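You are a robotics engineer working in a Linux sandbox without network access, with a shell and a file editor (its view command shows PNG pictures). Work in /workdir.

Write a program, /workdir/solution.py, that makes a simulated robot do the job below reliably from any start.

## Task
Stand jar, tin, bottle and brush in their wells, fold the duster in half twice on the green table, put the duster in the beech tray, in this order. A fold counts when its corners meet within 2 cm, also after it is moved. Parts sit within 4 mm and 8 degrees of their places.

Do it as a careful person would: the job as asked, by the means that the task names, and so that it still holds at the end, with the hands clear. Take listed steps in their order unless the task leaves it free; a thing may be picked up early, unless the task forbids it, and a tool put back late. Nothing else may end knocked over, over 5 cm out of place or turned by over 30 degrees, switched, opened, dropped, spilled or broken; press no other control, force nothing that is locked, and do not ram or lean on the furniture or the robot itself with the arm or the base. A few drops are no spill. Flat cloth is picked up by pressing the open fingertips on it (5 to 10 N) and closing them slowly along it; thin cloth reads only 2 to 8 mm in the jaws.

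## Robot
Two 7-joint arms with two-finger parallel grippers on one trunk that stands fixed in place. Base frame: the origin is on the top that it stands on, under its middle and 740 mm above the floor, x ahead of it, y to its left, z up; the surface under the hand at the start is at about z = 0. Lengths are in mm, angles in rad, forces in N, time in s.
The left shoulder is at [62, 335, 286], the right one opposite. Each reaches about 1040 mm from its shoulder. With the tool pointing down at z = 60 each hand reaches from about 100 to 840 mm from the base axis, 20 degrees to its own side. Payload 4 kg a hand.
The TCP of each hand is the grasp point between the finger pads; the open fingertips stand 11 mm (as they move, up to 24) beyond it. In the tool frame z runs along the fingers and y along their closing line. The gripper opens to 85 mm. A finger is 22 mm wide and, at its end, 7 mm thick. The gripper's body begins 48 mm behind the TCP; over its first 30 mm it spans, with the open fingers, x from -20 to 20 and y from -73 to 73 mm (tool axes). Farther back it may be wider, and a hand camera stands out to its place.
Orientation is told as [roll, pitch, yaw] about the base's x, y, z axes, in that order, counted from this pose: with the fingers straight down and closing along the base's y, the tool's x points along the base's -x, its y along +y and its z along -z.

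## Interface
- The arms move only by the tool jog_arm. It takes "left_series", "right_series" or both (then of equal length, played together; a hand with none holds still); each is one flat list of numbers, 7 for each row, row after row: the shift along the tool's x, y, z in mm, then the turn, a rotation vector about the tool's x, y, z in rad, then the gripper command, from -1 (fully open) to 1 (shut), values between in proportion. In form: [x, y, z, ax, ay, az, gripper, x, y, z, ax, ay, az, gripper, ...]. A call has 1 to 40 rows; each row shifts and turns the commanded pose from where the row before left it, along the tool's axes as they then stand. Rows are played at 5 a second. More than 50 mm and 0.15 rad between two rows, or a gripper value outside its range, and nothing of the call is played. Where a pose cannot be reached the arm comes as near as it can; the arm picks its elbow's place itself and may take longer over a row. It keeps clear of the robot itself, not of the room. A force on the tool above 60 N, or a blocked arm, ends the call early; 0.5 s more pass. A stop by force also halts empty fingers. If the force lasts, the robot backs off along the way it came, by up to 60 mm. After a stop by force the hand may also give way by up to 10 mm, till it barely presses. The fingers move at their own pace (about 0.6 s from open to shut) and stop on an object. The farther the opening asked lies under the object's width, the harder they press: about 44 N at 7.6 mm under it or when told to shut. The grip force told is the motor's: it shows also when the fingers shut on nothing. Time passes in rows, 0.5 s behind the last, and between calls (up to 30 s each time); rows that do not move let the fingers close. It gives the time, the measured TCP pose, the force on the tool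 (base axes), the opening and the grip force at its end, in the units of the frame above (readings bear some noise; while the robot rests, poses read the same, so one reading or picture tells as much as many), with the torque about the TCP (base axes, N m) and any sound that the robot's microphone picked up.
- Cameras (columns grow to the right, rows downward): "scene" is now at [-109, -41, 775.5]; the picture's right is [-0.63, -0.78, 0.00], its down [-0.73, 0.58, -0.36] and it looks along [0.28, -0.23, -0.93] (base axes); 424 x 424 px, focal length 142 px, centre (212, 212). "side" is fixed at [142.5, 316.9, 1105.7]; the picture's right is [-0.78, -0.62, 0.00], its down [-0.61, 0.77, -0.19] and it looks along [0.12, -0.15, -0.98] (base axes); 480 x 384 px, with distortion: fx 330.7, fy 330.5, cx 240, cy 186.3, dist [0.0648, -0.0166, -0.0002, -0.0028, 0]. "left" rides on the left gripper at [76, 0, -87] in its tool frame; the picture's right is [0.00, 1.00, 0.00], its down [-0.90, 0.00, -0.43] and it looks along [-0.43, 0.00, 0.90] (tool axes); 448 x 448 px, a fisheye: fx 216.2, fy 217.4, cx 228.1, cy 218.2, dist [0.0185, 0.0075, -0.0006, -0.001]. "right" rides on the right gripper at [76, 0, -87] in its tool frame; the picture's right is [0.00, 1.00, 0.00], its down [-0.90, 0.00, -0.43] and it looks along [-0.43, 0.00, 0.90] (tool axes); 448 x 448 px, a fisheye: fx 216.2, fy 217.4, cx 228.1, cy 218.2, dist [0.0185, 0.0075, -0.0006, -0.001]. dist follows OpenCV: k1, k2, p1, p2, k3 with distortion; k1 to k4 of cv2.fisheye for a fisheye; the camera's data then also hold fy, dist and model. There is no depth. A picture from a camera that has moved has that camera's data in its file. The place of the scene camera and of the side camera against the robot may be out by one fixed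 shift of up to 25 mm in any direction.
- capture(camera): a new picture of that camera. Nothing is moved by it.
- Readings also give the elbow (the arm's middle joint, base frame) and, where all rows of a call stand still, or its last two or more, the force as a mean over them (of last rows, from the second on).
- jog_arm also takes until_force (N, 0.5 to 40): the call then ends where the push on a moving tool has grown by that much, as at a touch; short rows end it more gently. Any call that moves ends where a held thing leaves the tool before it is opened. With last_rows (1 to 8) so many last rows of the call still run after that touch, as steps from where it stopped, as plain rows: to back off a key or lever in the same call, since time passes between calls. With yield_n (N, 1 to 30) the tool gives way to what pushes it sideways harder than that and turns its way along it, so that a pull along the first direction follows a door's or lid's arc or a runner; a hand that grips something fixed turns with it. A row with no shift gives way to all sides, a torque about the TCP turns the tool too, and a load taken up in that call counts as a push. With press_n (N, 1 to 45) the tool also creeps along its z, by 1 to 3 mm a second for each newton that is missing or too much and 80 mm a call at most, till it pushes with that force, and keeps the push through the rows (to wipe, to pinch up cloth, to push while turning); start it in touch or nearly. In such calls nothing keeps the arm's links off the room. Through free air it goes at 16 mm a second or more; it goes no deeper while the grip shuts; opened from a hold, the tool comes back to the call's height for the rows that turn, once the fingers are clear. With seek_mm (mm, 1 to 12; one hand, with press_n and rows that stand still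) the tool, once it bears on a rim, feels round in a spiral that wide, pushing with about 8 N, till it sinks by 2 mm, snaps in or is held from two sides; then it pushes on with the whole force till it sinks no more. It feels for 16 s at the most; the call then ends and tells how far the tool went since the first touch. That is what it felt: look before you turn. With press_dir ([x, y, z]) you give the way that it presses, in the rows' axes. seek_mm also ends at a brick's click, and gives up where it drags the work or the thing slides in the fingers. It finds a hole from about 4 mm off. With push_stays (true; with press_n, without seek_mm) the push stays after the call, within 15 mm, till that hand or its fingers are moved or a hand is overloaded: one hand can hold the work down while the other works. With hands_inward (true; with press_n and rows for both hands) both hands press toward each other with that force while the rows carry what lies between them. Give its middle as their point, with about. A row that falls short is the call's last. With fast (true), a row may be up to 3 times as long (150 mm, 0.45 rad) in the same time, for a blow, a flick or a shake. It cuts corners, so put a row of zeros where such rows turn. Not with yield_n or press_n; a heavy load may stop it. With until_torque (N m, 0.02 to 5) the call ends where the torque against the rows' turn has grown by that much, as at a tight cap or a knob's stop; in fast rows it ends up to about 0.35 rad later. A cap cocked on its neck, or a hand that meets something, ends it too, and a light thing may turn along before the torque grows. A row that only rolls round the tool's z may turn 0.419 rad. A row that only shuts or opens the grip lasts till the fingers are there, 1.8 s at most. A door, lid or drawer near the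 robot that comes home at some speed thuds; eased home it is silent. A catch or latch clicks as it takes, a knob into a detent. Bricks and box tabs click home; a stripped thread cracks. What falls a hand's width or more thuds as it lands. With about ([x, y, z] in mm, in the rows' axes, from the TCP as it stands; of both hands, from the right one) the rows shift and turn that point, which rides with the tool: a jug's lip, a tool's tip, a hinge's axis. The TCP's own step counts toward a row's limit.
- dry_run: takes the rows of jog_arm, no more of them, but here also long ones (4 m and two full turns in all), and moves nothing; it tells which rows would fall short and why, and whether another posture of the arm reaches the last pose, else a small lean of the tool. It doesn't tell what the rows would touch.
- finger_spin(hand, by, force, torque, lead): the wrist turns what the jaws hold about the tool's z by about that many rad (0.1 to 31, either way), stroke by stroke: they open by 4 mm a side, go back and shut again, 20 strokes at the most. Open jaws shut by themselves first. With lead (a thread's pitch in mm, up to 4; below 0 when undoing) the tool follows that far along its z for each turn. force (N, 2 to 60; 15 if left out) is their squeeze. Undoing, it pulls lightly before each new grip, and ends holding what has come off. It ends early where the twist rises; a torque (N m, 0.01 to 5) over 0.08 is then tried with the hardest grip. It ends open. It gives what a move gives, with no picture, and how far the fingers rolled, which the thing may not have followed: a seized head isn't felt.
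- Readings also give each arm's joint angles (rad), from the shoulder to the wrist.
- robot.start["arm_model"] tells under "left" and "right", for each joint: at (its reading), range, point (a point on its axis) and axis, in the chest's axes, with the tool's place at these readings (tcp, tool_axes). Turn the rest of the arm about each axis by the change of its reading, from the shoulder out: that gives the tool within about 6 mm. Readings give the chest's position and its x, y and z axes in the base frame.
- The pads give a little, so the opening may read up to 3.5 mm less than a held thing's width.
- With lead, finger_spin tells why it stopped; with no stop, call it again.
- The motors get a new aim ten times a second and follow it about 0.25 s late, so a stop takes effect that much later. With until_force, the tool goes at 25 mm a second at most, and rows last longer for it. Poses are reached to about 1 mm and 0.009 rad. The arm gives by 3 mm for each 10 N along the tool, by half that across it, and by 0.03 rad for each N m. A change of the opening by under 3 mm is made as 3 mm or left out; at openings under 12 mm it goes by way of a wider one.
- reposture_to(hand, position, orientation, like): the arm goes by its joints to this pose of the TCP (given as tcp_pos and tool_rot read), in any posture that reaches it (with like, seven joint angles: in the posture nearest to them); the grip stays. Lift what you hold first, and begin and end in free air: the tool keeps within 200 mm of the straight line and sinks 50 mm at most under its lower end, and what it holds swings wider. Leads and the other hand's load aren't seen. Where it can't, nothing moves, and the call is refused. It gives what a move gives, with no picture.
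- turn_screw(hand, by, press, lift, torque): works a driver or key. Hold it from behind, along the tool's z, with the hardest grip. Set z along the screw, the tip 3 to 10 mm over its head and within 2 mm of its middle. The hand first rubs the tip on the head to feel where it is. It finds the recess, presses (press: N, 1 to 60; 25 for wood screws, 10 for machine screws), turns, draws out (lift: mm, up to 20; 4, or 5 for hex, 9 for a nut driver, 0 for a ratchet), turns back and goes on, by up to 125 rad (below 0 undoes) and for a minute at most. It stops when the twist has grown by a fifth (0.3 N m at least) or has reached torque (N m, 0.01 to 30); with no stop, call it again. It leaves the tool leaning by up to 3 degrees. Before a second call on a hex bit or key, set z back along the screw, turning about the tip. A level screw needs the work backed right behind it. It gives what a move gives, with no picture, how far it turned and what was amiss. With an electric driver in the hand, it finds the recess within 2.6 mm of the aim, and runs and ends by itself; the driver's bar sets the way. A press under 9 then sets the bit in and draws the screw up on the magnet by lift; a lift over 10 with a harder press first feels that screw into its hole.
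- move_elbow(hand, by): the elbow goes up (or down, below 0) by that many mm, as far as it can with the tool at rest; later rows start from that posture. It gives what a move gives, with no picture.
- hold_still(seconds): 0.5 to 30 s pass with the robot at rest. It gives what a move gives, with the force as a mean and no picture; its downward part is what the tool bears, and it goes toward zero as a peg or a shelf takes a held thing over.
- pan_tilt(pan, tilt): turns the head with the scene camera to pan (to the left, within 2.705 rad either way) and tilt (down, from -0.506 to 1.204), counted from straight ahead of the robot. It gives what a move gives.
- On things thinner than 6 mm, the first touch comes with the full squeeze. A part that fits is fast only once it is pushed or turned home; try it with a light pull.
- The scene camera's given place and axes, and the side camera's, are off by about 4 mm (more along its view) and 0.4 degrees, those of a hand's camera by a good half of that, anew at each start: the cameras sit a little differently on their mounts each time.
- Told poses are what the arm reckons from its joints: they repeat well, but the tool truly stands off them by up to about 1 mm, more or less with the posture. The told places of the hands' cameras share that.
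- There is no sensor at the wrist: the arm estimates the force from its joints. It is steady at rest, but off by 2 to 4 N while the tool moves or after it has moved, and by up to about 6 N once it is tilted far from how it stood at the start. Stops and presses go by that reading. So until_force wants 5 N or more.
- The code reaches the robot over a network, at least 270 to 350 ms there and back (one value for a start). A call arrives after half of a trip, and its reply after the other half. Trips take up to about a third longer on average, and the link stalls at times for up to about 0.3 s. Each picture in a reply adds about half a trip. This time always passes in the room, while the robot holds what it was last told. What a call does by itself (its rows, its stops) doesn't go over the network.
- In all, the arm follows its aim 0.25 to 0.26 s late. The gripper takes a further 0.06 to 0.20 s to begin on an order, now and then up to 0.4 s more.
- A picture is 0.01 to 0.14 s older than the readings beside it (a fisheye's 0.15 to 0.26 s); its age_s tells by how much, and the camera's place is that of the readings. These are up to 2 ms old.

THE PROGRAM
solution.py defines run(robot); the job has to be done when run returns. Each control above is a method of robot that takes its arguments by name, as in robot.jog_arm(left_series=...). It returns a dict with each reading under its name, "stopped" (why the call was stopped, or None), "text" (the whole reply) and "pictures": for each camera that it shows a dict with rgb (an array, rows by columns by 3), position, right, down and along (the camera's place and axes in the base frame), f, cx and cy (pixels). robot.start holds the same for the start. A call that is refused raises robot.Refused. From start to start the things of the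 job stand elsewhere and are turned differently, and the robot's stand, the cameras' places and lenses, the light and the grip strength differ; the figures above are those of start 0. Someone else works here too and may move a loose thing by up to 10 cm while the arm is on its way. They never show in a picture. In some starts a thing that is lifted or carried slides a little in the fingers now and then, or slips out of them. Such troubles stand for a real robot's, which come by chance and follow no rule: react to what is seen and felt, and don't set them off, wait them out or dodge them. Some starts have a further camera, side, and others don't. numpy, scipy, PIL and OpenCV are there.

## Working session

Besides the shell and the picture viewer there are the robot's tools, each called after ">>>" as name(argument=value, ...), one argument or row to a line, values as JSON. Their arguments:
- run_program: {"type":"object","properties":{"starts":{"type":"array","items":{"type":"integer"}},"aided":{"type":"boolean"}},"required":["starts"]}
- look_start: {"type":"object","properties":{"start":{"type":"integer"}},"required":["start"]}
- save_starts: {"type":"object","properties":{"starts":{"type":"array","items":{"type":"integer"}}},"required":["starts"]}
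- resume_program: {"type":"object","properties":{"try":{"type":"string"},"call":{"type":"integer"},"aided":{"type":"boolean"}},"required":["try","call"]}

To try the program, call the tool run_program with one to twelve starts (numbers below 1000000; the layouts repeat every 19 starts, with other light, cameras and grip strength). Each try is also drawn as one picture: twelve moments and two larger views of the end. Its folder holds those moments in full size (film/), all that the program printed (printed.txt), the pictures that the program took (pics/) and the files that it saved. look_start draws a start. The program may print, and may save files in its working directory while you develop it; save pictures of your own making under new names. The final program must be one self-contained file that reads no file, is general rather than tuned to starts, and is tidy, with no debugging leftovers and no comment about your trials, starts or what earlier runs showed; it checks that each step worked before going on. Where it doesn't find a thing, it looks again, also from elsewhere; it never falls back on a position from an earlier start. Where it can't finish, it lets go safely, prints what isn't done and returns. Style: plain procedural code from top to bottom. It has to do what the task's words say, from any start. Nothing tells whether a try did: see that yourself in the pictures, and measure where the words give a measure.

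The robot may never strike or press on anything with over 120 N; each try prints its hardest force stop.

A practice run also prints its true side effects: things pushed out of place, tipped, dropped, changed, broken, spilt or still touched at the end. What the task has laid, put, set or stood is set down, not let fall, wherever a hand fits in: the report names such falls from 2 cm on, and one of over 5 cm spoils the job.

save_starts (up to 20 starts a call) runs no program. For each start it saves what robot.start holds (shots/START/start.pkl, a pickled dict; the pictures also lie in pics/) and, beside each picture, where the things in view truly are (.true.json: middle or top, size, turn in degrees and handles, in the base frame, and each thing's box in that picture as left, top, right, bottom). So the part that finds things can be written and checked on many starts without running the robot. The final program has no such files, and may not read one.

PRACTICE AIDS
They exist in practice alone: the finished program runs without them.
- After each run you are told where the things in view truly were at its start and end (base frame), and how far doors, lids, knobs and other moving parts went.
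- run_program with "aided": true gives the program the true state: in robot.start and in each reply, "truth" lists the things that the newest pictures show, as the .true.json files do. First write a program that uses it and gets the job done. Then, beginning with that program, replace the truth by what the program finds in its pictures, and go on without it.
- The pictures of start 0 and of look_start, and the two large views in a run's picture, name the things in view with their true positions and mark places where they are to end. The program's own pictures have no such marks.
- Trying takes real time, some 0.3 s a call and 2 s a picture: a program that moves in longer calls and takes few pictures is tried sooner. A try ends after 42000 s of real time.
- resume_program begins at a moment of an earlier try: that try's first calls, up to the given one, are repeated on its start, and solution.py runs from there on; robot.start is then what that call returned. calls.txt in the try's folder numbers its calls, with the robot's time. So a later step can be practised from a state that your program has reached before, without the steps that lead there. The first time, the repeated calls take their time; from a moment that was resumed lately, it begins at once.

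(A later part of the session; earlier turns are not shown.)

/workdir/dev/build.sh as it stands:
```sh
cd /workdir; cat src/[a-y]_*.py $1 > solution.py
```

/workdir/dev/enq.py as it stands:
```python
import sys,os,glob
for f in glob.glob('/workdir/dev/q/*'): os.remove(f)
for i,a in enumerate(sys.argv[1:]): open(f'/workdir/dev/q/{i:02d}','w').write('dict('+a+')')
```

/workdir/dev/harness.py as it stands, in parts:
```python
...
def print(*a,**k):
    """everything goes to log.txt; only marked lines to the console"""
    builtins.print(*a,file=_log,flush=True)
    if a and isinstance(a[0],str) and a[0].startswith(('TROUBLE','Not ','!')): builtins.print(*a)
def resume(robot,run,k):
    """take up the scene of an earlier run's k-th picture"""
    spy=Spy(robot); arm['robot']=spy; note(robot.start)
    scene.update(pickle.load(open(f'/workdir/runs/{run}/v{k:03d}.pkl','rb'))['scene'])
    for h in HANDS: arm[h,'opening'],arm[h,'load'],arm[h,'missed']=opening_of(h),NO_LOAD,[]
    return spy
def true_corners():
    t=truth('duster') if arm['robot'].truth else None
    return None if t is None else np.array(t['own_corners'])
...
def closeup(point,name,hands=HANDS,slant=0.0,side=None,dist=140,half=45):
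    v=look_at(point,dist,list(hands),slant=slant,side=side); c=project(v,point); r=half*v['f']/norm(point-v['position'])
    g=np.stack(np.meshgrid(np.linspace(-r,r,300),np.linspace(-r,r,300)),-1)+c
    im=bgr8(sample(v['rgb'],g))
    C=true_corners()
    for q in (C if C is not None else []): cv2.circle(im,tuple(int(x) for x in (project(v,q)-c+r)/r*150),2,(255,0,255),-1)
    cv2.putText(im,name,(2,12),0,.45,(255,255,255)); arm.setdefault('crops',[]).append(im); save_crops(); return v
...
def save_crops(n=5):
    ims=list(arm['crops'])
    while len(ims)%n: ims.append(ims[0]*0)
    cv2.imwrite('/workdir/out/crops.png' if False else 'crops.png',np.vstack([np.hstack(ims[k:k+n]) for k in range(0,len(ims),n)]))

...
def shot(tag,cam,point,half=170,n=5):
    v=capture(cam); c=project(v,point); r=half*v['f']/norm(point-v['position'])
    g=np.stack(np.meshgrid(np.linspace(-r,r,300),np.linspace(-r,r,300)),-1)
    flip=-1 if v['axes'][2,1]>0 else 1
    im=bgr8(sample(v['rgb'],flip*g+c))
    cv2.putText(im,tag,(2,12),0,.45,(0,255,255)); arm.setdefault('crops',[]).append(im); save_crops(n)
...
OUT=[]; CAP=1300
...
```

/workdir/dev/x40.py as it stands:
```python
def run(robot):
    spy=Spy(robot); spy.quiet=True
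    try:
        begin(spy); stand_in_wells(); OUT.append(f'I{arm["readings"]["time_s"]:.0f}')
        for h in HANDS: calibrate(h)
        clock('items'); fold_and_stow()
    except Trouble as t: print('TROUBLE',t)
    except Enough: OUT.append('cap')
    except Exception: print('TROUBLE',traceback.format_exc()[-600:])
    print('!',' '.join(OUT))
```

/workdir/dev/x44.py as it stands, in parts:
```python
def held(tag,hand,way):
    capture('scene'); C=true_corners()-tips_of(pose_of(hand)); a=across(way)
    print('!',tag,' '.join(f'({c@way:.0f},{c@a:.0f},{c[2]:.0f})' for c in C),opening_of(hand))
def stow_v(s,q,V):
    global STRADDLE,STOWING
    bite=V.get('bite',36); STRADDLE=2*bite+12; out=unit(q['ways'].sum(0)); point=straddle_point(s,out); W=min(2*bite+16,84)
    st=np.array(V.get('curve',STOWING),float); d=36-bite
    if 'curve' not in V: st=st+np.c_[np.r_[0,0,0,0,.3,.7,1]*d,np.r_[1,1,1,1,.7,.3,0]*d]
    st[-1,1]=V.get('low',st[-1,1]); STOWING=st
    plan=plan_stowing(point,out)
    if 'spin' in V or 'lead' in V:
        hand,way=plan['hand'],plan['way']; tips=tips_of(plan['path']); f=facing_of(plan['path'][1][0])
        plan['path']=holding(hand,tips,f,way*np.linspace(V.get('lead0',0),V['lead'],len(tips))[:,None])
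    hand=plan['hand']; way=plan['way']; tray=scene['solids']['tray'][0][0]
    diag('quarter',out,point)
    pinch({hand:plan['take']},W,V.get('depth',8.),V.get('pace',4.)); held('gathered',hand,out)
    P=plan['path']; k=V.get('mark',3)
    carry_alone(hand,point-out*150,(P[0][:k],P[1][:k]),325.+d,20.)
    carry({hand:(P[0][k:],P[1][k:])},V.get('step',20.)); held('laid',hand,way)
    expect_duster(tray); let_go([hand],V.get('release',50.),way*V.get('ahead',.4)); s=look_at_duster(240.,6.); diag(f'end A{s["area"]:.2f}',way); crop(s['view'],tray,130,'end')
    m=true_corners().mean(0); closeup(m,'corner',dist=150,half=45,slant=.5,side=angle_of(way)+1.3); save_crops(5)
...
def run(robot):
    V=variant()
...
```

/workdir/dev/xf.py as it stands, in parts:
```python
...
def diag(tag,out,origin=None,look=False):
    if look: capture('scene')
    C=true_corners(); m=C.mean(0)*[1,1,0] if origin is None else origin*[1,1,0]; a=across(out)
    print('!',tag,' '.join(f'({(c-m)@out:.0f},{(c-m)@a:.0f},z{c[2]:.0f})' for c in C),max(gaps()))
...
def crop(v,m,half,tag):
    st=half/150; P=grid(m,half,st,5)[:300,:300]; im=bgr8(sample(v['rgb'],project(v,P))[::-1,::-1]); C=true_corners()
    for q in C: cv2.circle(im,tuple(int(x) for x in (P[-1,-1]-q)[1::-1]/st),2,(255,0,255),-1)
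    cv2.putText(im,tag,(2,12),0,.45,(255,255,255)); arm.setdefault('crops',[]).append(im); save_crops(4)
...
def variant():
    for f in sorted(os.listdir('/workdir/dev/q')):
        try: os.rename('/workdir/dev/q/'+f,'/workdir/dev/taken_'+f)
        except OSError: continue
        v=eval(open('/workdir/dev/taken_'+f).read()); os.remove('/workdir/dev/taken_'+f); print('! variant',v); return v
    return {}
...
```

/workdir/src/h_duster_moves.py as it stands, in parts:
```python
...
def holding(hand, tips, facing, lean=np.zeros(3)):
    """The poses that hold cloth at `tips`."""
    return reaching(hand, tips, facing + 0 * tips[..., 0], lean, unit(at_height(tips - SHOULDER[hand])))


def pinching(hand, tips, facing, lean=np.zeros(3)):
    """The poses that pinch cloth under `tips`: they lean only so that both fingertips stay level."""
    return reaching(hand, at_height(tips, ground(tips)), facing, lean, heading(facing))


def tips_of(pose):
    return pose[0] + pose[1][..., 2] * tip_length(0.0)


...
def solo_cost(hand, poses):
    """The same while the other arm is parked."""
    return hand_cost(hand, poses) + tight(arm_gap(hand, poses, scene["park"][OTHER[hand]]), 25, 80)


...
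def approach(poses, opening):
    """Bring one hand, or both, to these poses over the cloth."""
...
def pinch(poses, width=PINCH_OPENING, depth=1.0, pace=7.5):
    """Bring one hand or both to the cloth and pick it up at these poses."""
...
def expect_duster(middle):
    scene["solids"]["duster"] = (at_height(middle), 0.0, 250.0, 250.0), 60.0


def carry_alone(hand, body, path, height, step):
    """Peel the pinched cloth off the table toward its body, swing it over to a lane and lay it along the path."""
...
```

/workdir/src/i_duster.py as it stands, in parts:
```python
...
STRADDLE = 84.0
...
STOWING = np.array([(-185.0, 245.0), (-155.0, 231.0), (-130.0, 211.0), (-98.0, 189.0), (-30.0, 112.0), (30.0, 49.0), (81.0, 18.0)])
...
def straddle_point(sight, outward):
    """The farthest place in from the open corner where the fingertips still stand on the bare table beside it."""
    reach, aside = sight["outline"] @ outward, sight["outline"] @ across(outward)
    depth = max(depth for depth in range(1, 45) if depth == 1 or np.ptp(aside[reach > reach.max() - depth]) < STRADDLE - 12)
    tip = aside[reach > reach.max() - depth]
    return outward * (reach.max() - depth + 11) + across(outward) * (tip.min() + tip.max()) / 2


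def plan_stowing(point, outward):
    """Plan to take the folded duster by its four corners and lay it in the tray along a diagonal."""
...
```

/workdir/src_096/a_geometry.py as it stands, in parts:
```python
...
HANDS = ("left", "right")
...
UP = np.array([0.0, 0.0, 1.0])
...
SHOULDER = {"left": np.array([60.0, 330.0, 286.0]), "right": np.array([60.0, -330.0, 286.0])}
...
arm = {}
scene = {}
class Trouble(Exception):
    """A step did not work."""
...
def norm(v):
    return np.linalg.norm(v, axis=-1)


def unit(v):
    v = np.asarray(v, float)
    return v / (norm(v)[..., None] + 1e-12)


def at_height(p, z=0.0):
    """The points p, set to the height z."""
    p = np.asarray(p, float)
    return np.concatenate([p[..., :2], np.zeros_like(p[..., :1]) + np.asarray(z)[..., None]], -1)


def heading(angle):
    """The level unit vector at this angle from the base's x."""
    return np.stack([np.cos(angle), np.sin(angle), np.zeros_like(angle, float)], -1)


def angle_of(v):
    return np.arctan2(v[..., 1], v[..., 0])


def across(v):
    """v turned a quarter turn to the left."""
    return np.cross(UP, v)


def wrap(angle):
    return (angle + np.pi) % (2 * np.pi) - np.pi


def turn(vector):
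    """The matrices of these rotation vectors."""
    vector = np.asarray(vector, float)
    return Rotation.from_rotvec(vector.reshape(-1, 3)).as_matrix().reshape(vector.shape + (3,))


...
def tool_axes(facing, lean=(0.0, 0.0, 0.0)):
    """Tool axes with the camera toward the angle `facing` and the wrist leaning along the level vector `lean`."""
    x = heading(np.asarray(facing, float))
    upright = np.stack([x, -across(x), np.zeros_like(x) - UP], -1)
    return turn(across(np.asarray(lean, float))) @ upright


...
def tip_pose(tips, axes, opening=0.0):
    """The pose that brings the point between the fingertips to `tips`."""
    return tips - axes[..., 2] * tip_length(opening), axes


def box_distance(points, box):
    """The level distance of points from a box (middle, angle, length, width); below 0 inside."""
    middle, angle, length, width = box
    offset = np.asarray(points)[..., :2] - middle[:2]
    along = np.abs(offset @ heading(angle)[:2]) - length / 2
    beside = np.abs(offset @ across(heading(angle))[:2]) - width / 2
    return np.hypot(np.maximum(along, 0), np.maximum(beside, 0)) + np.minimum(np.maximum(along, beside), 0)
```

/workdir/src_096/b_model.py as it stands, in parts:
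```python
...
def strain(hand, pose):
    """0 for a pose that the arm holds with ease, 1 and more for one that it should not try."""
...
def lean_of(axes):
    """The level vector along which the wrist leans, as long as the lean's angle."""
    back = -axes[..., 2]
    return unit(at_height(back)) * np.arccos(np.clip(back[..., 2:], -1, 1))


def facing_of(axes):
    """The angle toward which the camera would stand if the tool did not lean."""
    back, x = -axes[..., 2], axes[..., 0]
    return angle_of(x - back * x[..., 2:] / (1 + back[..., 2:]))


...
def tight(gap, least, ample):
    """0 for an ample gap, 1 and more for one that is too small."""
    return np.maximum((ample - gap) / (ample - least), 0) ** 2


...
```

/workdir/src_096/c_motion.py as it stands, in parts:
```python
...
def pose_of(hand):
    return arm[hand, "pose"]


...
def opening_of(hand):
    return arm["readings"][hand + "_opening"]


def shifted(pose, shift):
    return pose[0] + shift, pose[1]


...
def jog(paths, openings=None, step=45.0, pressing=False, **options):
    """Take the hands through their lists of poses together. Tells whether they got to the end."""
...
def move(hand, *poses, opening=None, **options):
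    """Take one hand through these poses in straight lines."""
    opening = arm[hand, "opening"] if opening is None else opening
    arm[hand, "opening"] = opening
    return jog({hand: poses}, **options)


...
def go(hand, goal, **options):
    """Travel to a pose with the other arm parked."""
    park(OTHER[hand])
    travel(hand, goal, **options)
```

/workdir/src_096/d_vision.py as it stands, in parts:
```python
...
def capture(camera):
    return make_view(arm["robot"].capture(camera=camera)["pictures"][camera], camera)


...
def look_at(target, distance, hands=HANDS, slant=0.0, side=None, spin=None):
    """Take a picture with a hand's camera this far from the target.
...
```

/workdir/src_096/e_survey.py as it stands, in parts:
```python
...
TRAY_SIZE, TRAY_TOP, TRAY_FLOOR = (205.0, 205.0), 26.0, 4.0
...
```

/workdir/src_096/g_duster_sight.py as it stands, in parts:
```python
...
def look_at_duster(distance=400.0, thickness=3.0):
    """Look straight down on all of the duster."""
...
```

>>> resume_program(
  try="062_start11",
  call=197,
  aided=true,
)

```text
start 11: the program ran to its end; ended at 635 s after 23 calls; force stops 0; side effects: none; picture: runs/112_start11/film.png
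truly, at the start (base frame, mm): oak holder middle [202.0, 147.0, 14.0], turned -98.0 degrees; beeswax jar middle [367.0, 343.0, 27.0], turned -50.0 degrees; polish tin middle [367.0, 101.0, 43.0], turned 75.0 degrees; oil bottle middle [447.0, 40.0, 15.0], turned -172.0 degrees; stubby brush middle [394.0, 178.0, 53.0], turned -104.0 degrees; duster middle [140.0, 775.0, 23.0], its own corners [[94.0, 778.0, 1.0], [145.0, 854.0, 5.0], [211.0, 844.0, 2.0], [98.0, 695.0, 4.0]], 17% lying open; green table top [115.0, 260.0, 0.0], turned 90.0 degrees; beech tray top [399.0, 795.0, 4.0], turned 92.0 degrees; polish board middle [389.0, 184.0, 4.0], turned 94.0 degrees; beech tray middle [399.0, 795.0, 13.0], turned 92.0 degrees
truly, at the end (base frame, mm): oak holder middle [203.0, 147.0, 14.0], turned -98.0 degrees; beeswax jar middle [212.0, 215.0, 35.0], turned 76.0 degrees; polish tin middle [205.0, 161.0, 43.0], turned 111.0 degrees; oil bottle middle [198.0, 112.0, 50.0], turned 174.0 degrees; stubby brush middle [192.0, 69.0, 53.0], turned -82.0 degrees; duster middle [394.0, 802.0, 15.0], its own corners [[466.0, 872.0, 5.0], [459.0, 877.0, 8.0], [470.0, 875.0, 23.0], [468.0, 869.0, 36.0]], 24% lying open; green table top [115.0, 260.0, 0.0], turned 90.0 degrees; beech tray top [399.0, 795.0, 4.0], turned 92.0 degrees; beech tray middle [399.0, 795.0, 13.0], turned 92.0 degrees
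! variant {'bite': 30, 'curve': [(-260, 240), (-235, 205), (-170, 130), (-90, 75), (-10, 48), (50, 30), (90, 18)], 'mark': 4}
! quarter (13,-11,z1) (11,4,z1) (16,1,z6) (9,-2,z18) 19
! gathered (10,-2,-1) (11,0,9) (8,-1,15) (-0,-2,31) 4.6
! laid (10,-2,-2) (10,1,9) (9,-1,16) (2,-3,32) 4.6
! end A0.24 (-1,-1,z5) (-2,7,z8) (4,-2,z23) (-2,-5,z36) 31
```

>>> resume_program(
  try="062_start11",
  call=197,
  aided=true,
)

```text
start 11: the program ran to its end; ended at 633 s after 23 calls; force stops 0; side effects: none; picture: runs/113_start11/film.png
truly, at the start (base frame, mm): oak holder middle [202.0, 147.0, 14.0], turned -98.0 degrees; beeswax jar middle [367.0, 343.0, 27.0], turned -50.0 degrees; polish tin middle [367.0, 101.0, 43.0], turned 75.0 degrees; oil bottle middle [447.0, 40.0, 15.0], turned -172.0 degrees; stubby brush middle [394.0, 178.0, 53.0], turned -104.0 degrees; duster middle [140.0, 775.0, 23.0], its own corners [[94.0, 778.0, 1.0], [145.0, 854.0, 5.0], [211.0, 844.0, 2.0], [98.0, 695.0, 4.0]], 17% lying open; green table top [115.0, 260.0, 0.0], turned 90.0 degrees; beech tray top [399.0, 795.0, 4.0], turned 92.0 degrees; polish board middle [389.0, 184.0, 4.0], turned 94.0 degrees; beech tray middle [399.0, 795.0, 13.0], turned 92.0 degrees
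truly, at the end (base frame, mm): oak holder middle [203.0, 147.0, 14.0], turned -98.0 degrees; beeswax jar middle [212.0, 215.0, 35.0], turned 76.0 degrees; polish tin middle [205.0, 161.0, 43.0], turned 111.0 degrees; oil bottle middle [198.0, 112.0, 50.0], turned 174.0 degrees; stubby brush middle [192.0, 69.0, 53.0], turned -82.0 degrees; duster middle [397.0, 806.0, 13.0], its own corners [[470.0, 870.0, 8.0], [467.0, 878.0, 7.0], [470.0, 871.0, 26.0], [475.0, 870.0, 29.0]], 24% lying open; green table top [115.0, 260.0, 0.0], turned 90.0 degrees; beech tray top [399.0, 795.0, 4.0], turned 92.0 degrees; beech tray middle [399.0, 795.0, 13.0], turned 92.0 degrees
! variant {'bite': 36, 'curve': [(-260, 240), (-235, 205), (-170, 130), (-90, 75), (-10, 48), (50, 30), (90, 18)], 'mark': 4}
! quarter (19,-11,z1) (17,5,z1) (22,1,z6) (15,-2,z18) 19
! gathered (10,-0,10) (12,1,10) (1,1,22) (7,-0,27) 3.4
! laid (10,-1,10) (11,1,10) (1,0,22) (8,-1,28) 3.0
! end A0.24 (-2,-1,z8) (2,6,z7) (-1,-0,z26) (1,-5,z29) 25
```

```bash
cd /workdir; cat > dev/stack.py <<'EOF'
import cv2,numpy as np,sys,glob
sc=float(sys.argv[1]); ims=[cv2.imread(glob.glob(f'/workdir/runs/{r}*/crops.png')[0]) for r in sys.argv[2:]]; W=max(i.shape[1] for i in ims)
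cv2.imwrite('/workdir/out/t.png',cv2.resize(np.vstack([cv2.copyMakeBorder(i,0,0,0,W-i.shape[1],0) for i in ims]),None,fx=sc,fy=sc,interpolation=cv2.INTER_AREA))
EOF
python3 dev/stack.py .8 111 112 113
```

```text
(no output)
```

View /workdir/out/t.png

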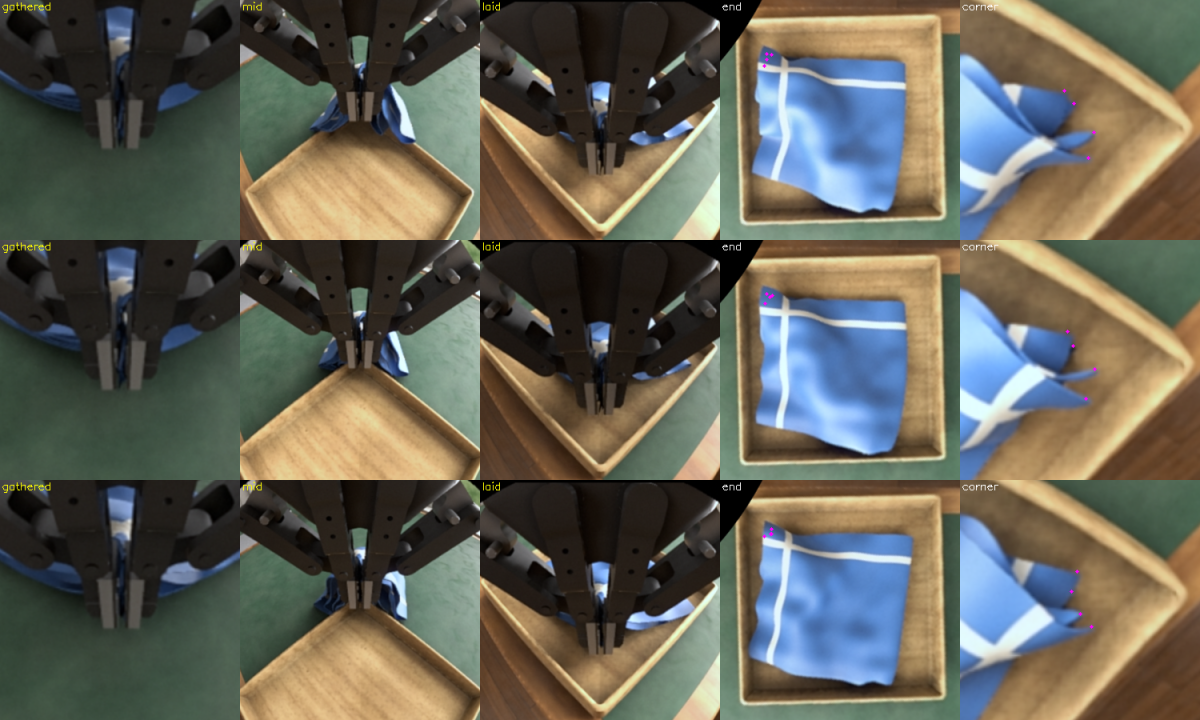

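```bash
cd /workdir; python3 - <<'EOF'
s=open('dev/x44.py').read()
s=s.replace("""    m=true_corners().mean(0); closeup(m,'corner',dist=150,half=45,slant=.5,side=angle_of(way)+1.3); save_crops(5)
""","""    m=true_corners().mean(0); closeup(m,'corner',dist=150,half=45,slant=.5,side=angle_of(way)+1.3); save_crops(5)
    f=facing_of(plan['path'][1][-1]); L=lean_of(plan['path'][1][-1])-way*.3; tip=at_height(m)
    for back,w0,w1,stroke in V.get('pats',()):
        P=lambda z,w,x=0:tip_pose(at_height(tip-way*(back-x),z+TRAY_FLOOR),tool_axes(f,L),w)
        go(hand,P(60,w0),opening=w0,lowest=60.); move(hand,P(25,w0)); move(hand,P(-2,w0),until_force=8); z=pose_of(hand)[0][2]-P(0,w0)[0][2]; F=arm['readings'][hand+'_contact_force'][2]
        if w1!=w0 or stroke: jog({hand:[P(z+V.get('ease',1),w0+(w1-w0)*k/4,stroke*k/4) for k in range(5)]},{hand:[w0+(w1-w0)*k/4 for k in range(5)]})
        jog({hand:[P(z+h,w1,stroke) for h in (4,15,60,110)]}); diag(f'pat {back} z{z:.0f} F{F}',way,look=True)
        closeup(m,f'pat{back}',dist=150,half=45,slant=.5,side=angle_of(way)+1.3); save_crops(5)
""")
s=s.replace("""held('gathered',hand,out); shot('gathered',hand,point-out*20,70,5)""","""held('gathered',hand,out)""")
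s=s.replace("""; shot('mid',hand,tips_of(pose_of(hand))*[1,1,.4]-way*40,150,5)""","").replace("""; shot('laid',hand,tray+way*20,130,5)""","")
open('dev/x44.py','w').write(s)
EOF
sh dev/build.sh "dev/harness.py dev/xf.py dev/x44.py"
B="[(-260,240),(-235,205),(-170,130),(-90,75),(-10,48),(50,30),(90,18)]"
python3 dev/enq.py "bite=30,curve=$B,mark=4,pats=[(30,0.,0.,0),(12,0.,0.,0),(40,0.,30.,0)]" "bite=36,curve=$B,mark=4,pats=[(15,0.,0.,0),(45,24.,24.,0),(45,0.,0.,25)]"
```

```text
(no output)
```

>>> resume_program(
  try="062_start11",
  call=197,
  aided=true,
)

```text
start 11: the program ran to its end; ended at 675 s after 42 calls; force stops 0; side effects: none; picture: runs/114_start11/film.png
truly, at the start (base frame, mm): oak holder middle [202.0, 147.0, 14.0], turned -98.0 degrees; beeswax jar middle [367.0, 343.0, 27.0], turned -50.0 degrees; polish tin middle [367.0, 101.0, 43.0], turned 75.0 degrees; oil bottle middle [447.0, 40.0, 15.0], turned -172.0 degrees; stubby brush middle [394.0, 178.0, 53.0], turned -104.0 degrees; duster middle [140.0, 775.0, 23.0], its own corners [[94.0, 778.0, 1.0], [145.0, 854.0, 5.0], [211.0, 844.0, 2.0], [98.0, 695.0, 4.0]], 17% lying open; green table top [115.0, 260.0, 0.0], turned 90.0 degrees; beech tray top [399.0, 795.0, 4.0], turned 92.0 degrees; polish board middle [389.0, 184.0, 4.0], turned 94.0 degrees; beech tray middle [399.0, 795.0, 13.0], turned 92.0 degrees
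truly, at the end (base frame, mm): oak holder middle [203.0, 147.0, 14.0], turned -98.0 degrees; beeswax jar middle [212.0, 215.0, 35.0], turned 76.0 degrees; polish tin middle [205.0, 161.0, 43.0], turned 111.0 degrees; oil bottle middle [198.0, 112.0, 50.0], turned 174.0 degrees; stubby brush middle [192.0, 69.0, 53.0], turned -82.0 degrees; duster middle [391.0, 812.0, 12.0], its own corners [[456.0, 888.0, 5.0], [453.0, 889.0, 6.0], [466.0, 886.0, 12.0], [467.0, 878.0, 20.0]], 24% lying open; green table top [115.0, 260.0, 0.0], turned 90.0 degrees; beech tray top [399.0, 795.0, 4.0], turned 92.0 degrees; beech tray middle [399.0, 795.0, 13.0], turned 92.0 degrees
! variant {'bite': 30, 'curve': [(-260, 240), (-235, 205), (-170, 130), (-90, 75), (-10, 48), (50, 30), (90, 18)], 'mark': 4, 'pats': [(30, 0.0, 0.0, 0), (12, 0.0, 0.0, 0), (40, 0.0, 30.0, 0)]}
! quarter (13,-11,z1) (11,4,z1) (16,1,z6) (9,-2,z18) 19
! gathered (11,-1,0) (10,-0,10) (9,-1,15) (-0,-1,30) 3.4
! laid (10,-1,0) (10,0,10) (7,-1,15) (-0,-2,30) 3.4
! end A0.24 (0,2,z5) (0,5,z6) (2,-3,z24) (-2,-4,z35) 31
! pat 30 z8 F2.8 (0,4,z5) (-1,9,z6) (4,-4,z12) (-3,-8,z18) 21
! pat 12 z9 F4.2 (-0,6,z5) (-0,9,z6) (5,-4,z8) (-4,-10,z13) 21
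! pat 40 z8 F3.4 (-1,5,z5) (-2,8,z6) (4,-3,z12) (-1,-10,z20) 23
```

>>> resume_program(
  try="062_start11",
  call=197,
  aided=true,
)

```text
start 11: the program ran to its end; ended at 680 s after 42 calls; force stops 0; side effects: none; picture: runs/115_start11/film.png
truly, at the start (base frame, mm): oak holder middle [202.0, 147.0, 14.0], turned -98.0 degrees; beeswax jar middle [367.0, 343.0, 27.0], turned -50.0 degrees; polish tin middle [367.0, 101.0, 43.0], turned 75.0 degrees; oil bottle middle [447.0, 40.0, 15.0], turned -172.0 degrees; stubby brush middle [394.0, 178.0, 53.0], turned -104.0 degrees; duster middle [140.0, 775.0, 23.0], its own corners [[94.0, 778.0, 1.0], [145.0, 854.0, 5.0], [211.0, 844.0, 2.0], [98.0, 695.0, 4.0]], 17% lying open; green table top [115.0, 260.0, 0.0], turned 90.0 degrees; beech tray top [399.0, 795.0, 4.0], turned 92.0 degrees; polish board middle [389.0, 184.0, 4.0], turned 94.0 degrees; beech tray middle [399.0, 795.0, 13.0], turned 92.0 degrees
truly, at the end (base frame, mm): oak holder middle [203.0, 147.0, 14.0], turned -98.0 degrees; beeswax jar middle [212.0, 215.0, 35.0], turned 76.0 degrees; polish tin middle [205.0, 161.0, 43.0], turned 111.0 degrees; oil bottle middle [198.0, 112.0, 50.0], turned 174.0 degrees; stubby brush middle [192.0, 69.0, 53.0], turned -82.0 degrees; duster middle [414.0, 816.0, 9.0], its own corners [[480.0, 891.0, 8.0], [474.0, 895.0, 5.0], [484.0, 895.0, 21.0], [490.0, 886.0, 25.0]], 27% lying open; green table top [115.0, 260.0, 0.0], turned 90.0 degrees; beech tray top [399.0, 795.0, 4.0], turned 92.0 degrees; beech tray middle [399.0, 795.0, 13.0], turned 92.0 degrees
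! variant {'bite': 36, 'curve': [(-260, 240), (-235, 205), (-170, 130), (-90, 75), (-10, 48), (50, 30), (90, 18)], 'mark': 4, 'pats': [(15, 0.0, 0.0, 0), (45, 24.0, 24.0, 0), (45, 0.0, 0.0, 25)]}
! quarter (19,-11,z1) (17,5,z1) (22,1,z6) (15,-2,z18) 19
! gathered (9,-0,11) (9,1,2) (10,1,23) (-4,-1,34) 3.4
! laid (9,-1,11) (7,1,1) (8,0,22) (-4,-3,33) 3.4
! end A0.25 (-1,1,z11) (-1,9,z5) (3,-1,z21) (-0,-8,z26) 27
! pat 15 z8 F3.1 (-3,-0,z6) (1,10,z5) (4,2,z13) (-2,-12,z19) 26
! pat 45 z8 F3.9 (-3,-1,z6) (1,10,z5) (4,2,z12) (-2,-11,z20) 25
! pat 45 z7 F4.3 (-2,1,z8) (-3,8,z5) (4,1,z21) (1,-10,z25) 27
```

```bash
cd /workdir; python3 dev/stack.py .85 114 115
```

```text
(no output)
```

View /workdir/out/t.png

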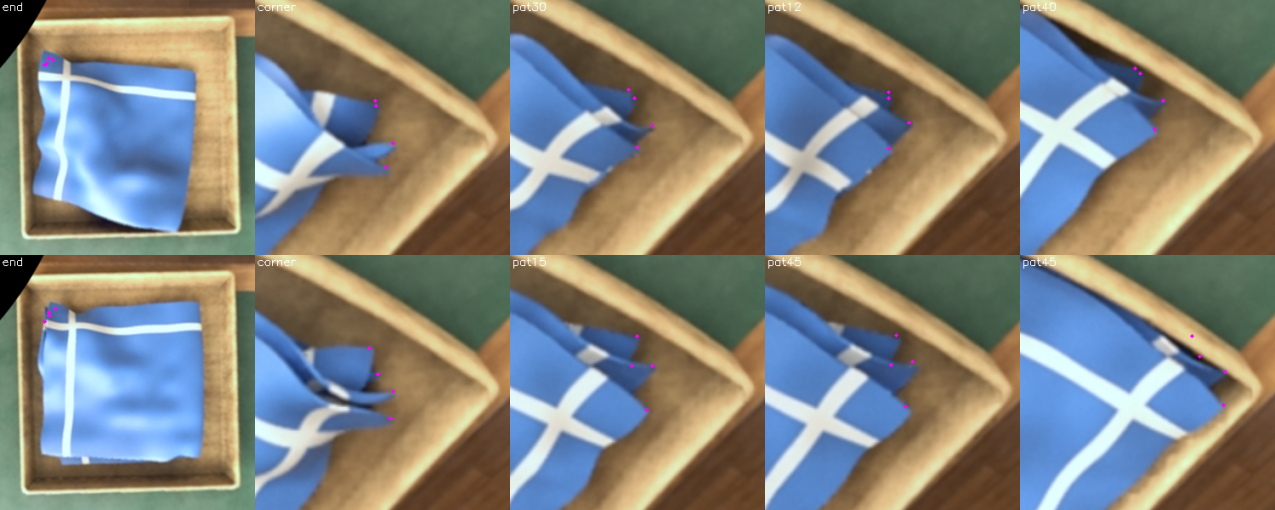

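```bash
cd /workdir; cat > dev/x45.py <<'EOF'
import random
RNG=random.Random()
def rel_c(way,origin,look=True):
    if look: capture('scene')
    C=true_corners()
    return None if C is None else np.c_[(C-origin)@way,(C-origin)@across(way),C[:,2]].round().astype(int).tolist()
def g3(C): C=np.array(C); return round(max(norm(a-b) for a in C for b in C))
def touch(hand,point,f,L,w,stroke=np.zeros(3),ease=1.):
    P=lambda z,x=0:tip_pose(at_height(point+stroke*x,z+TRAY_FLOOR),tool_axes(f,L),w)
    go(hand,P(60),opening=w,lowest=60.); move(hand,P(22)); move(hand,P(-2),until_force=8); z=pose_of(hand)[0][2]-P(0)[0][2]
    jog({hand:([P(z+ease,k/4) for k in range(5)] if norm(stroke) else [])+[P(z+h,1) for h in (4,15,60,110)]})
def views_of(tag,D,way,tray,slants=True):
    s=look_at_duster(240.,6.); E=dict(tag=tag,v=arm['robot'].k,area=round(s['area'],3),C=rel_c(way,tray,False)); D['states'].append(E)
    reach=s['outline']@way; tip=s['outline'][reach>reach.max()-4].mean(0)
    if slants:
        E['sl']=[]
        for sg in (-1,1):
            try: look_at(tip+UP*10-way*10,150,slant=.6,side=angle_of(way)+sg*1.4); E['sl'].append(arm['robot'].k)
            except Trouble: pass
    return s,tip
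def stow(sight,quarter):
    global STRADDLE,STOWING
    out=unit(quarter['ways'].sum(0)); tray=scene['solids']['tray'][0][0]; first=None
    for n in range(REPS):
        V=dict(bite=RNG.choice((30,36)),low=RNG.choice((12,18,32)),lead=RNG.choice((0.,.25,.5)),release=RNG.choice((22.,50.)),ahead=RNG.choice((0.,.4)),curve=RNG.choice('AB'),order=RNG.choice(('ps','sp')))
        bite=V['bite']; STRADDLE=2*bite+12; point=straddle_point(sight,out); W=min(2*bite+14,84.); d=36-bite
        st=np.array(dict(A=[(-225,235),(-195,200),(-135,150),(-60,105),(10,62),(50,42),(84,0)],B=[(-255,235),(-230,200),(-165,128),(-90,75),(-10,48),(45,36),(84,0)])[V['curve']],float)
        st+=np.c_[np.r_[0,0,0,0,.3,.7,1]*d,np.r_[1,1,1,1,.7,.3,0]*d]; st[-1,1]=V['low']; STOWING=st
        if first is None:
            first=plan=plan_stowing(point,out); arm['plan']=plan; take=plan['take']
            if plan['cost']>8: raise Trouble('no way to the tray')
        hand,way=first['hand'],first['way']; f=facing_of(first['path'][1][0]); tips=at_height(tray+way*st[:,:1],st[:,1])
        path=holding(hand,tips,f,way*np.linspace(0,V['lead'],len(tips))[:,None])
        if n: take=pinching(hand,point,f); take=tip_pose(at_height(point,TRAY_FLOOR),take[1])
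        D=dict(V=V,n=n,t=arm['readings']['time_s'],before=rel_c(out,point),states=[],way=way.tolist(),tray=tray.tolist(),lean=float(lean_of(path[1][-1])@way),call=arm['robot'].n,room=float(138-(point-tray)@way))
        try:
            if n and D['room']<W/2+20: OUT.append('room'); return
            pinch({hand:take},W,8.,4.); D['gathered']=rel_c(out,tips_of(pose_of(hand))); D['open']=[opening_of(hand)]
            carry_alone(hand,point-out*150,path,300.+d,20.); D['laid']=rel_c(way,tips_of(pose_of(hand))); D['open'].append(opening_of(hand))
            expect_duster(tray); arm[hand,'opening']=V['release']
            jog({hand:[shifted(pose_of(hand),UP*r+way*V['ahead']*min(r,40)) for r in (0,0,0,8,28,60,110)]})
            sight,tip=views_of('end',D,way,tray)
            if g3(D['states'][-1]['C'])>60: return
            L=lean_of(holding(hand,at_height(tray,10),f)[1])
            for k,a in enumerate(V['order']):
                if a=='p': touch(hand,tip-way*24,f,L,0.)
                else: touch(hand,tray-way*55,f,L,30.,-way*22)
                sight,tip=views_of(a,D,way,tray,k==1)
            out=way
        finally:
            open('stow.jsonl','a').write(json.dumps(D,default=float)+'\n'); OUT.append('s'+'/'.join(str(g3(E['C'])) for E in D['states'][::2]))
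        if arm['readings']['time_s']>CAP: raise Enough
_stow=stow
def stow(sight,quarter):
    _stow(sight,quarter); raise Redo
class Redo(BaseException): pass
_fs=fold_and_stow
def fold_and_stow():
    while True:
        try: _fs()
        except Redo: pass
_q=quarter_of
def quarter_of(s):
    q=_q(s); return q if q and q['error']<25 else None
_record=record
def record(stage,sight,m,smoothed=False):
    _record(stage,sight,m)
    if stage==2 and arm.get('again'): OUT.append(f'a{len(arm["again"])}'); arm['again']=[]
REPS=4; CAP=1400
EOF
sh dev/build.sh "dev/harness.py dev/x40.py dev/x45.py"; python3 -c "import solution"; grep -n "def ground" -A8 src/*.py
```

```text
src/e_survey.py:120:def ground(points, margin=0.0):
src/e_survey.py-121-    """The height of what a thing would rest on at these points, leaving the wells aside."""
src/e_survey.py-122-    under = [box_distance(points, scene["solids"][name][0]) < margin for name in ("holder", "board", "tray")]
src/e_survey.py-123-    return np.select(under, [HOLDER_TOP, BOARD_TOP, TRAY_FLOOR], 0.0)
src/e_survey.py-124-
src/e_survey.py-125-
src/e_survey.py-126-def lying_foot(name, middles, axis):
src/e_survey.py-127-    """The middle of the thing's foot when it lies along the axis with its middle over these points."""
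src/e_survey.py-128-    under = [ground(middles + axis * s * HEIGHT[name]) for s in (-0.35, 0, 0.35)]
```

```bash
cd /workdir; cat >> dev/x45.py <<'EOF'
_run=run
def run(robot):
    global REPS
    if robot.start['time_s']<5: return _run(robot)
    spy=resume(robot,'062_start11',6); spy.quiet=True; REPS=2
    s=look_at_duster(240.,6.); _stow(s,quarter_of(s)); print('!',OUT)
EOF
sh dev/build.sh "dev/harness.py dev/x40.py dev/x45.py"
```

```text
(no output)
```

>>> resume_program(
  try="062_start11",
  call=197,
  aided=true,
)

```text
start 11: the program ran to its end; ended at 775 s after 72 calls; force stops 0; side effects: none; picture: runs/116_start11/film.png
truly, at the start (base frame, mm): oak holder middle [202.0, 147.0, 14.0], turned -98.0 degrees; beeswax jar middle [367.0, 343.0, 27.0], turned -50.0 degrees; polish tin middle [367.0, 101.0, 43.0], turned 75.0 degrees; oil bottle middle [447.0, 40.0, 15.0], turned -172.0 degrees; stubby brush middle [394.0, 178.0, 53.0], turned -104.0 degrees; duster middle [140.0, 775.0, 23.0], its own corners [[94.0, 778.0, 1.0], [145.0, 854.0, 5.0], [211.0, 844.0, 2.0], [98.0, 695.0, 4.0]], 17% lying open; green table top [115.0, 260.0, 0.0], turned 90.0 degrees; beech tray top [399.0, 795.0, 4.0], turned 92.0 degrees; polish board middle [389.0, 184.0, 4.0], turned 94.0 degrees; beech tray middle [399.0, 795.0, 13.0], turned 92.0 degrees
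truly, at the end (base frame, mm): oak holder middle [203.0, 147.0, 14.0], turned -98.0 degrees; beeswax jar middle [212.0, 215.0, 35.0], turned 76.0 degrees; polish tin middle [205.0, 161.0, 43.0], turned 111.0 degrees; oil bottle middle [198.0, 112.0, 50.0], turned 174.0 degrees; stubby brush middle [192.0, 69.0, 53.0], turned -82.0 degrees; duster middle [385.0, 790.0, 12.0], its own corners [[449.0, 866.0, 5.0], [439.0, 879.0, 5.0], [456.0, 874.0, 9.0], [461.0, 859.0, 10.0]], 25% lying open; green table top [115.0, 260.0, 0.0], turned 90.0 degrees; beech tray top [397.0, 801.0, 4.0], turned 94.0 degrees; beech tray middle [397.0, 801.0, 13.0], turned 94.0 degrees
! ['s35/21', 's24/30']
```

```bash
cd /workdir; cat > dev/stows.py <<'EOF'
import json,glob,sys,numpy as np
def g(C,k=3): C=np.array(C)[:,:k]; return round(max(np.linalg.norm(a-b) for a in C for b in C))
def load(pats):
    R=[]
    for p in pats:
        for f in sorted(glob.glob(f'/workdir/runs/{p}*/stow.jsonl')):
            for l in open(f): d=json.loads(l); d['run']=f.split('/')[3]; R.append(d)
    return R
if __name__=='__main__':
  for d in load(sys.argv[1:]):
    V=d['V']; print(d['run'][9:],d['n'],f"{d['t']:.0f}",*V.values(),'|',d['before'] and f"{g(d['before'])}/{g(d['before'],2)}",d.get('open'),*[f"{E['tag'][0]}:{g(E['C'])}/{g(E['C'],2)} {E['area']:.2f}" for E in d['states']],f"room {d['room']:.0f}" if d['n'] else '')
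EOF
python3 dev/stows.py 116
```

```text
11 0 569 30 12 0.25 22.0 0.4 A ps | 20/15 [3.4, 3.0] e:35/14 0.23 p:22/22 0.24 s:21/21 0.24 
11 1 675 30 18 0.0 50.0 0.4 B ps | 20/20 [4.6, 4.6] e:24/19 0.22 p:30/30 0.24 s:30/30 0.25 room 71
```

```bash
cd /workdir; grep -n "scoop(" dev/x*.py | grep -v "def scoop" | cut -c1-260; ls runs/067_start11 runs/064_start11 | head -30; grep -n "scoop(\|edge_carry(\|carry_test(" runs/06[3-7]_start11/*.py 2>/dev/null | grep -v "def " | cut -c1-250; grep -n "def tip_length" -A22 src/b_model.py; grep -n "def tool_axes" -A14 src/*.py
```

```text
runs/064_start11:
calls.txt
crops.png
film.png
log.txt
printed.txt
s001.png
s009.png
solution.py
v001.pkl
v002.pkl
v003.pkl
v004.pkl
v005.pkl
v006.pkl
v007.pkl
v008.pkl
v009.pkl
v010.pkl
v011.pkl

runs/067_start11:
calls.txt
crops.png
film.png
log.txt
printed.txt
s001.png
s012.png
solution.py
runs/064_start11/solution.py:2233:    edge_carry(m+sp*extent(s,m,sp),sp,36,54,160.)
runs/065_start11/solution.py:2233:    edge_carry(q['cross']+d*36,d,62,74,222.,diag=True,tilt=.07,depth=-1.5)
runs/067_start11/solution.py:2283:    carry_test(edge,F,36.,160.,False,lambda spin:scoop('left',edge,F,36.,52.,spin,.06,.12,1.0))
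src/a_geometry.py:84:def tool_axes(facing, lean=(0.0, 0.0, 0.0)):
src/a_geometry.py-85-    """Tool axes with the camera toward the angle `facing` and the wrist leaning along the level vector `lean`."""
src/a_geometry.py-86-    x = heading(np.asarray(facing, float))
src/a_geometry.py-87-    upright = np.stack([x, -across(x), np.zeros_like(x) - UP], -1)
src/a_geometry.py-88-    return turn(across(np.asarray(lean, float))) @ upright
src/a_geometry.py-89-
src/a_geometry.py-90-
src/a_geometry.py-91-def tip_length(opening):
src/a_geometry.py-92-    """How far the fingertips stand beyond the TCP."""
src/a_geometry.py-93-    return 24.0 - 13.0 * (opening / 85.0) ** 2.3
src/a_geometry.py-94-
src/a_geometry.py-95-
src/a_geometry.py-96-def tip_pose(tips, axes, opening=0.0):
src/a_geometry.py-97-    """The pose that brings the point between the fingertips to `tips`."""
src/a_geometry.py-98-    return tips - axes[..., 2] * tip_length(opening), axes
```

```bash
cd /workdir; cat > dev/x46.py <<'EOF'
def held(tag,hand,way):
    capture('scene'); C=true_corners()-tips_of(pose_of(hand)); a=across(way)
    print('!',tag,' '.join(f'({c@way:.0f},{c@a:.0f},{c[2]:.0f})' for c in C),opening_of(hand))
CURVES=dict(O=[(-185,245),(-155,231),(-130,211),(-98,189),(-30,112),(30,49),(81,18)],A=[(-225,235),(-195,200),(-135,150),(-60,105),(10,62),(50,42),(80,18)],B=[(-255,235),(-230,200),(-165,128),(-90,75),(-10,48),(45,36),(80,18)])
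def scoop_stow(s,q,V):
    global STOWING
    n1,n2=q['ways'][::(1,-1)[V.get('edge',0)]]; out=unit(n1+n2); O=s['outline']; near=O[norm(O-q['cross'])<70]; tray,angle=scene['solids']['tray'][0][:2]
    e1,e2=(np.percentile(near@n,95) for n in (n1,n2)); T=at_height(np.linalg.solve(np.array([n1,n2])[:,:2],[e1,e2]))
    inner=V.get('inner',34.); W=inner+V.get('gap',12.); side=V.get('side',14.); t0,t1=V.get('tilt',(.08,.14)); press=V.get('press',3.); share=V.get('share',1.)
    base=T-n1*inner-n2*side; st=np.array(CURVES[V.get('curve','A')],float); st[-1,1]=V.get('low',14.); opts=[]
    for hand,spin,way in itertools.product(HANDS,(-np.pi/2,np.pi/2),heading(angle+np.arange(.5,4)*np.pi/2)):
        f=angle_of(n1)+spin; R=turn(UP*(angle_of(way)-angle_of(out))); take=tip_pose(base+n1*W/2,tool_axes(f))
        tips=at_height(tray+way*st[:,:1]+across(way)*((base+n1*4-T)@across(out)),st[:,1]); L=way*np.linspace(0,V.get('lead',.2),len(tips))[:,None]
        path=holding(hand,tips,f+angle_of(way)-angle_of(out),L)
        opts.append((solo_cost(hand,take)+np.max(strain(hand,path))+.03*np.max(wrap(facing_of(path[1])-angle_of(tips-SHOULDER[hand]))**2)+2*norm(lean_of(path[1][-1])-L[-1])**2+min(tight(-box_distance(tips[0],scene["table"]),0,80),2),hand,f,path,way,R@n1))
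    c,hand,f,path,way,m1=min(opts,key=lambda o:o[0]); diag('quarter',out,T)
    def pose(o,h):
        t=t0+(t1-t0)*(1-o/W); mid=base+n1*(o/2*share+W/2*(1-share))
        return tip_pose(at_height(mid,h+(o/2+7)*math.sin(t)),tool_axes(f,n1*t),o)
    approach({hand:pose(W,90)},W); move(hand,pose(W,25)); jog({hand:[pose(W,-press)]*3},pressing=True); F=[arm['readings'][hand+'_contact_force'][2]]
    os_=[*np.arange(W,0,-V.get('pace',4.)),0.,0.,0.]; k=len(os_)//2
    for part in (os_[:k],os_[k:]):
        jog({hand:[pose(o,-press) for o in part]},{hand:part},pressing=True); F+=[opening_of(hand),arm['readings'][hand+'_contact_force'][2]]; shot('closing',hand,base+n1*12,50,5)
    jog({hand:[pose(0.,h) for h in (3,8,25)]}); held(f'gathered {F}',hand,out)
    carry_alone(hand,T-out*170,path,300.,20.); held('laid',hand,way); shot('laid',hand,tray+way*30,120,5)
    expect_duster(tray); w=V.get('release',30.); arm[hand,'opening']=w
    jog({hand:[shifted(pose_of(hand),UP*r+m1*x*V.get('drift',12.)) for r,x in ((0,0),(0,.5),(0,1),(8,1),(28,1),(60,1),(110,1))]})
    s=look_at_duster(240.,6.); diag(f'end A{s["area"]:.2f}',way); crop(s['view'],tray,130,'end')
    m=true_corners().mean(0); closeup(m,'corner',dist=150,half=45,slant=.5,side=angle_of(way)+1.3); save_crops(5)
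def run(robot):
    V=variant()
    try:
        spy=resume(robot,'062_start11',6); spy.quiet=True
        s=look_at_duster(240.,6.); scoop_stow(s,quarter_of(s),V)
    except Trouble as t: print('TROUBLE',t)
EOF
sh dev/build.sh "dev/harness.py dev/xf.py dev/x46.py"; python3 dev/enq.py "edge=0" "edge=1"
```

```text
(no output)
```

>>> resume_program(
  try="062_start11",
  call=197,
  aided=true,
)

```text
start 11: the program ran to its end; ended at 630 s after 25 calls; force stops 0; side effects: none; picture: runs/117_start11/film.png
truly, at the start (base frame, mm): oak holder middle [202.0, 147.0, 14.0], turned -98.0 degrees; beeswax jar middle [367.0, 343.0, 27.0], turned -50.0 degrees; polish tin middle [367.0, 101.0, 43.0], turned 75.0 degrees; oil bottle middle [447.0, 40.0, 15.0], turned -172.0 degrees; stubby brush middle [394.0, 178.0, 53.0], turned -104.0 degrees; duster middle [140.0, 775.0, 23.0], its own corners [[94.0, 778.0, 1.0], [145.0, 854.0, 5.0], [211.0, 844.0, 2.0], [98.0, 695.0, 4.0]], 17% lying open; green table top [115.0, 260.0, 0.0], turned 90.0 degrees; beech tray top [399.0, 795.0, 4.0], turned 92.0 degrees; polish board middle [389.0, 184.0, 4.0], turned 94.0 degrees; beech tray middle [399.0, 795.0, 13.0], turned 92.0 degrees
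truly, at the end (base frame, mm): oak holder middle [203.0, 147.0, 14.0], turned -98.0 degrees; beeswax jar middle [212.0, 215.0, 35.0], turned 76.0 degrees; polish tin middle [205.0, 161.0, 43.0], turned 111.0 degrees; oil bottle middle [198.0, 112.0, 50.0], turned 174.0 degrees; stubby brush middle [192.0, 69.0, 53.0], turned -82.0 degrees; duster middle [376.0, 789.0, 20.0], its own corners [[337.0, 690.0, 4.0], [452.0, 872.0, 5.0], [457.0, 881.0, 10.0], [469.0, 871.0, 20.0]], 27% lying open; green table top [115.0, 260.0, 0.0], turned 90.0 degrees; beech tray top [399.0, 795.0, 4.0], turned 92.0 degrees; beech tray middle [399.0, 795.0, 13.0], turned 92.0 degrees
! variant {'edge': 0}
! quarter (-8,-9,z1) (-10,6,z1) (-5,2,z6) (-12,-1,z18) 19
! gathered [9.8, 22.0, 10.6, 2.7, 12.9] (22,-10,-14) (7,6,1) (7,5,2) (10,7,20) 2.7
! laid (-199,-41,-8) (14,-1,-7) (7,5,2) (9,7,21) 2.7
! end A0.25 (-164,-29,z4) (48,13,z5) (58,16,z10) (59,-0,z20) 226
```

>>> resume_program(
  try="062_start11",
  call=197,
  aided=true,
)

```text
start 11: the program ran to its end; ended at 629 s after 25 calls; force stops 0; side effects: none; picture: runs/118_start11/film.png
truly, at the start (base frame, mm): oak holder middle [202.0, 147.0, 14.0], turned -98.0 degrees; beeswax jar middle [367.0, 343.0, 27.0], turned -50.0 degrees; polish tin middle [367.0, 101.0, 43.0], turned 75.0 degrees; oil bottle middle [447.0, 40.0, 15.0], turned -172.0 degrees; stubby brush middle [394.0, 178.0, 53.0], turned -104.0 degrees; duster middle [140.0, 775.0, 23.0], its own corners [[94.0, 778.0, 1.0], [145.0, 854.0, 5.0], [211.0, 844.0, 2.0], [98.0, 695.0, 4.0]], 17% lying open; green table top [115.0, 260.0, 0.0], turned 90.0 degrees; beech tray top [399.0, 795.0, 4.0], turned 92.0 degrees; polish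 board middle [389.0, 184.0, 4.0], turned 94.0 degrees; beech tray middle [399.0, 795.0, 13.0], turned 92.0 degrees
truly, at the end (base frame, mm): oak holder middle [203.0, 147.0, 14.0], turned -98.0 degrees; beeswax jar middle [212.0, 215.0, 35.0], turned 76.0 degrees; polish tin middle [205.0, 161.0, 43.0], turned 111.0 degrees; oil bottle middle [198.0, 112.0, 50.0], turned 174.0 degrees; stubby brush middle [192.0, 69.0, 53.0], turned -82.0 degrees; duster middle [398.0, 761.0, 26.0], its own corners [[345.0, 679.0, 1.0], [466.0, 855.0, 5.0], [475.0, 854.0, 5.0], [475.0, 854.0, 13.0]], 25% lying open; green table top [115.0, 260.0, 0.0], turned 90.0 degrees; beech tray top [399.0, 795.0, 4.0], turned 92.0 degrees; beech tray middle [399.0, 795.0, 13.0], turned 92.0 degrees
! variant {'edge': 1}
! quarter (-8,-9,z1) (-10,6,z1) (-5,2,z6) (-12,-1,z18) 19
! gathered [9.1, 21.7, 11.1, 3.0, 13.3] (22,-6,-25) (-0,4,9) (9,-7,12) (8,-6,15) 3.0
! laid (-203,-29,-14) (-2,3,9) (8,-7,11) (7,-8,14) 3.0
! end A0.23 (-161,-21,z1) (50,12,z5) (55,5,z5) (55,5,z13) 218
```

```bash
cd /workdir; python3 dev/stack.py .85 117 118
```

```text
(no output)
```

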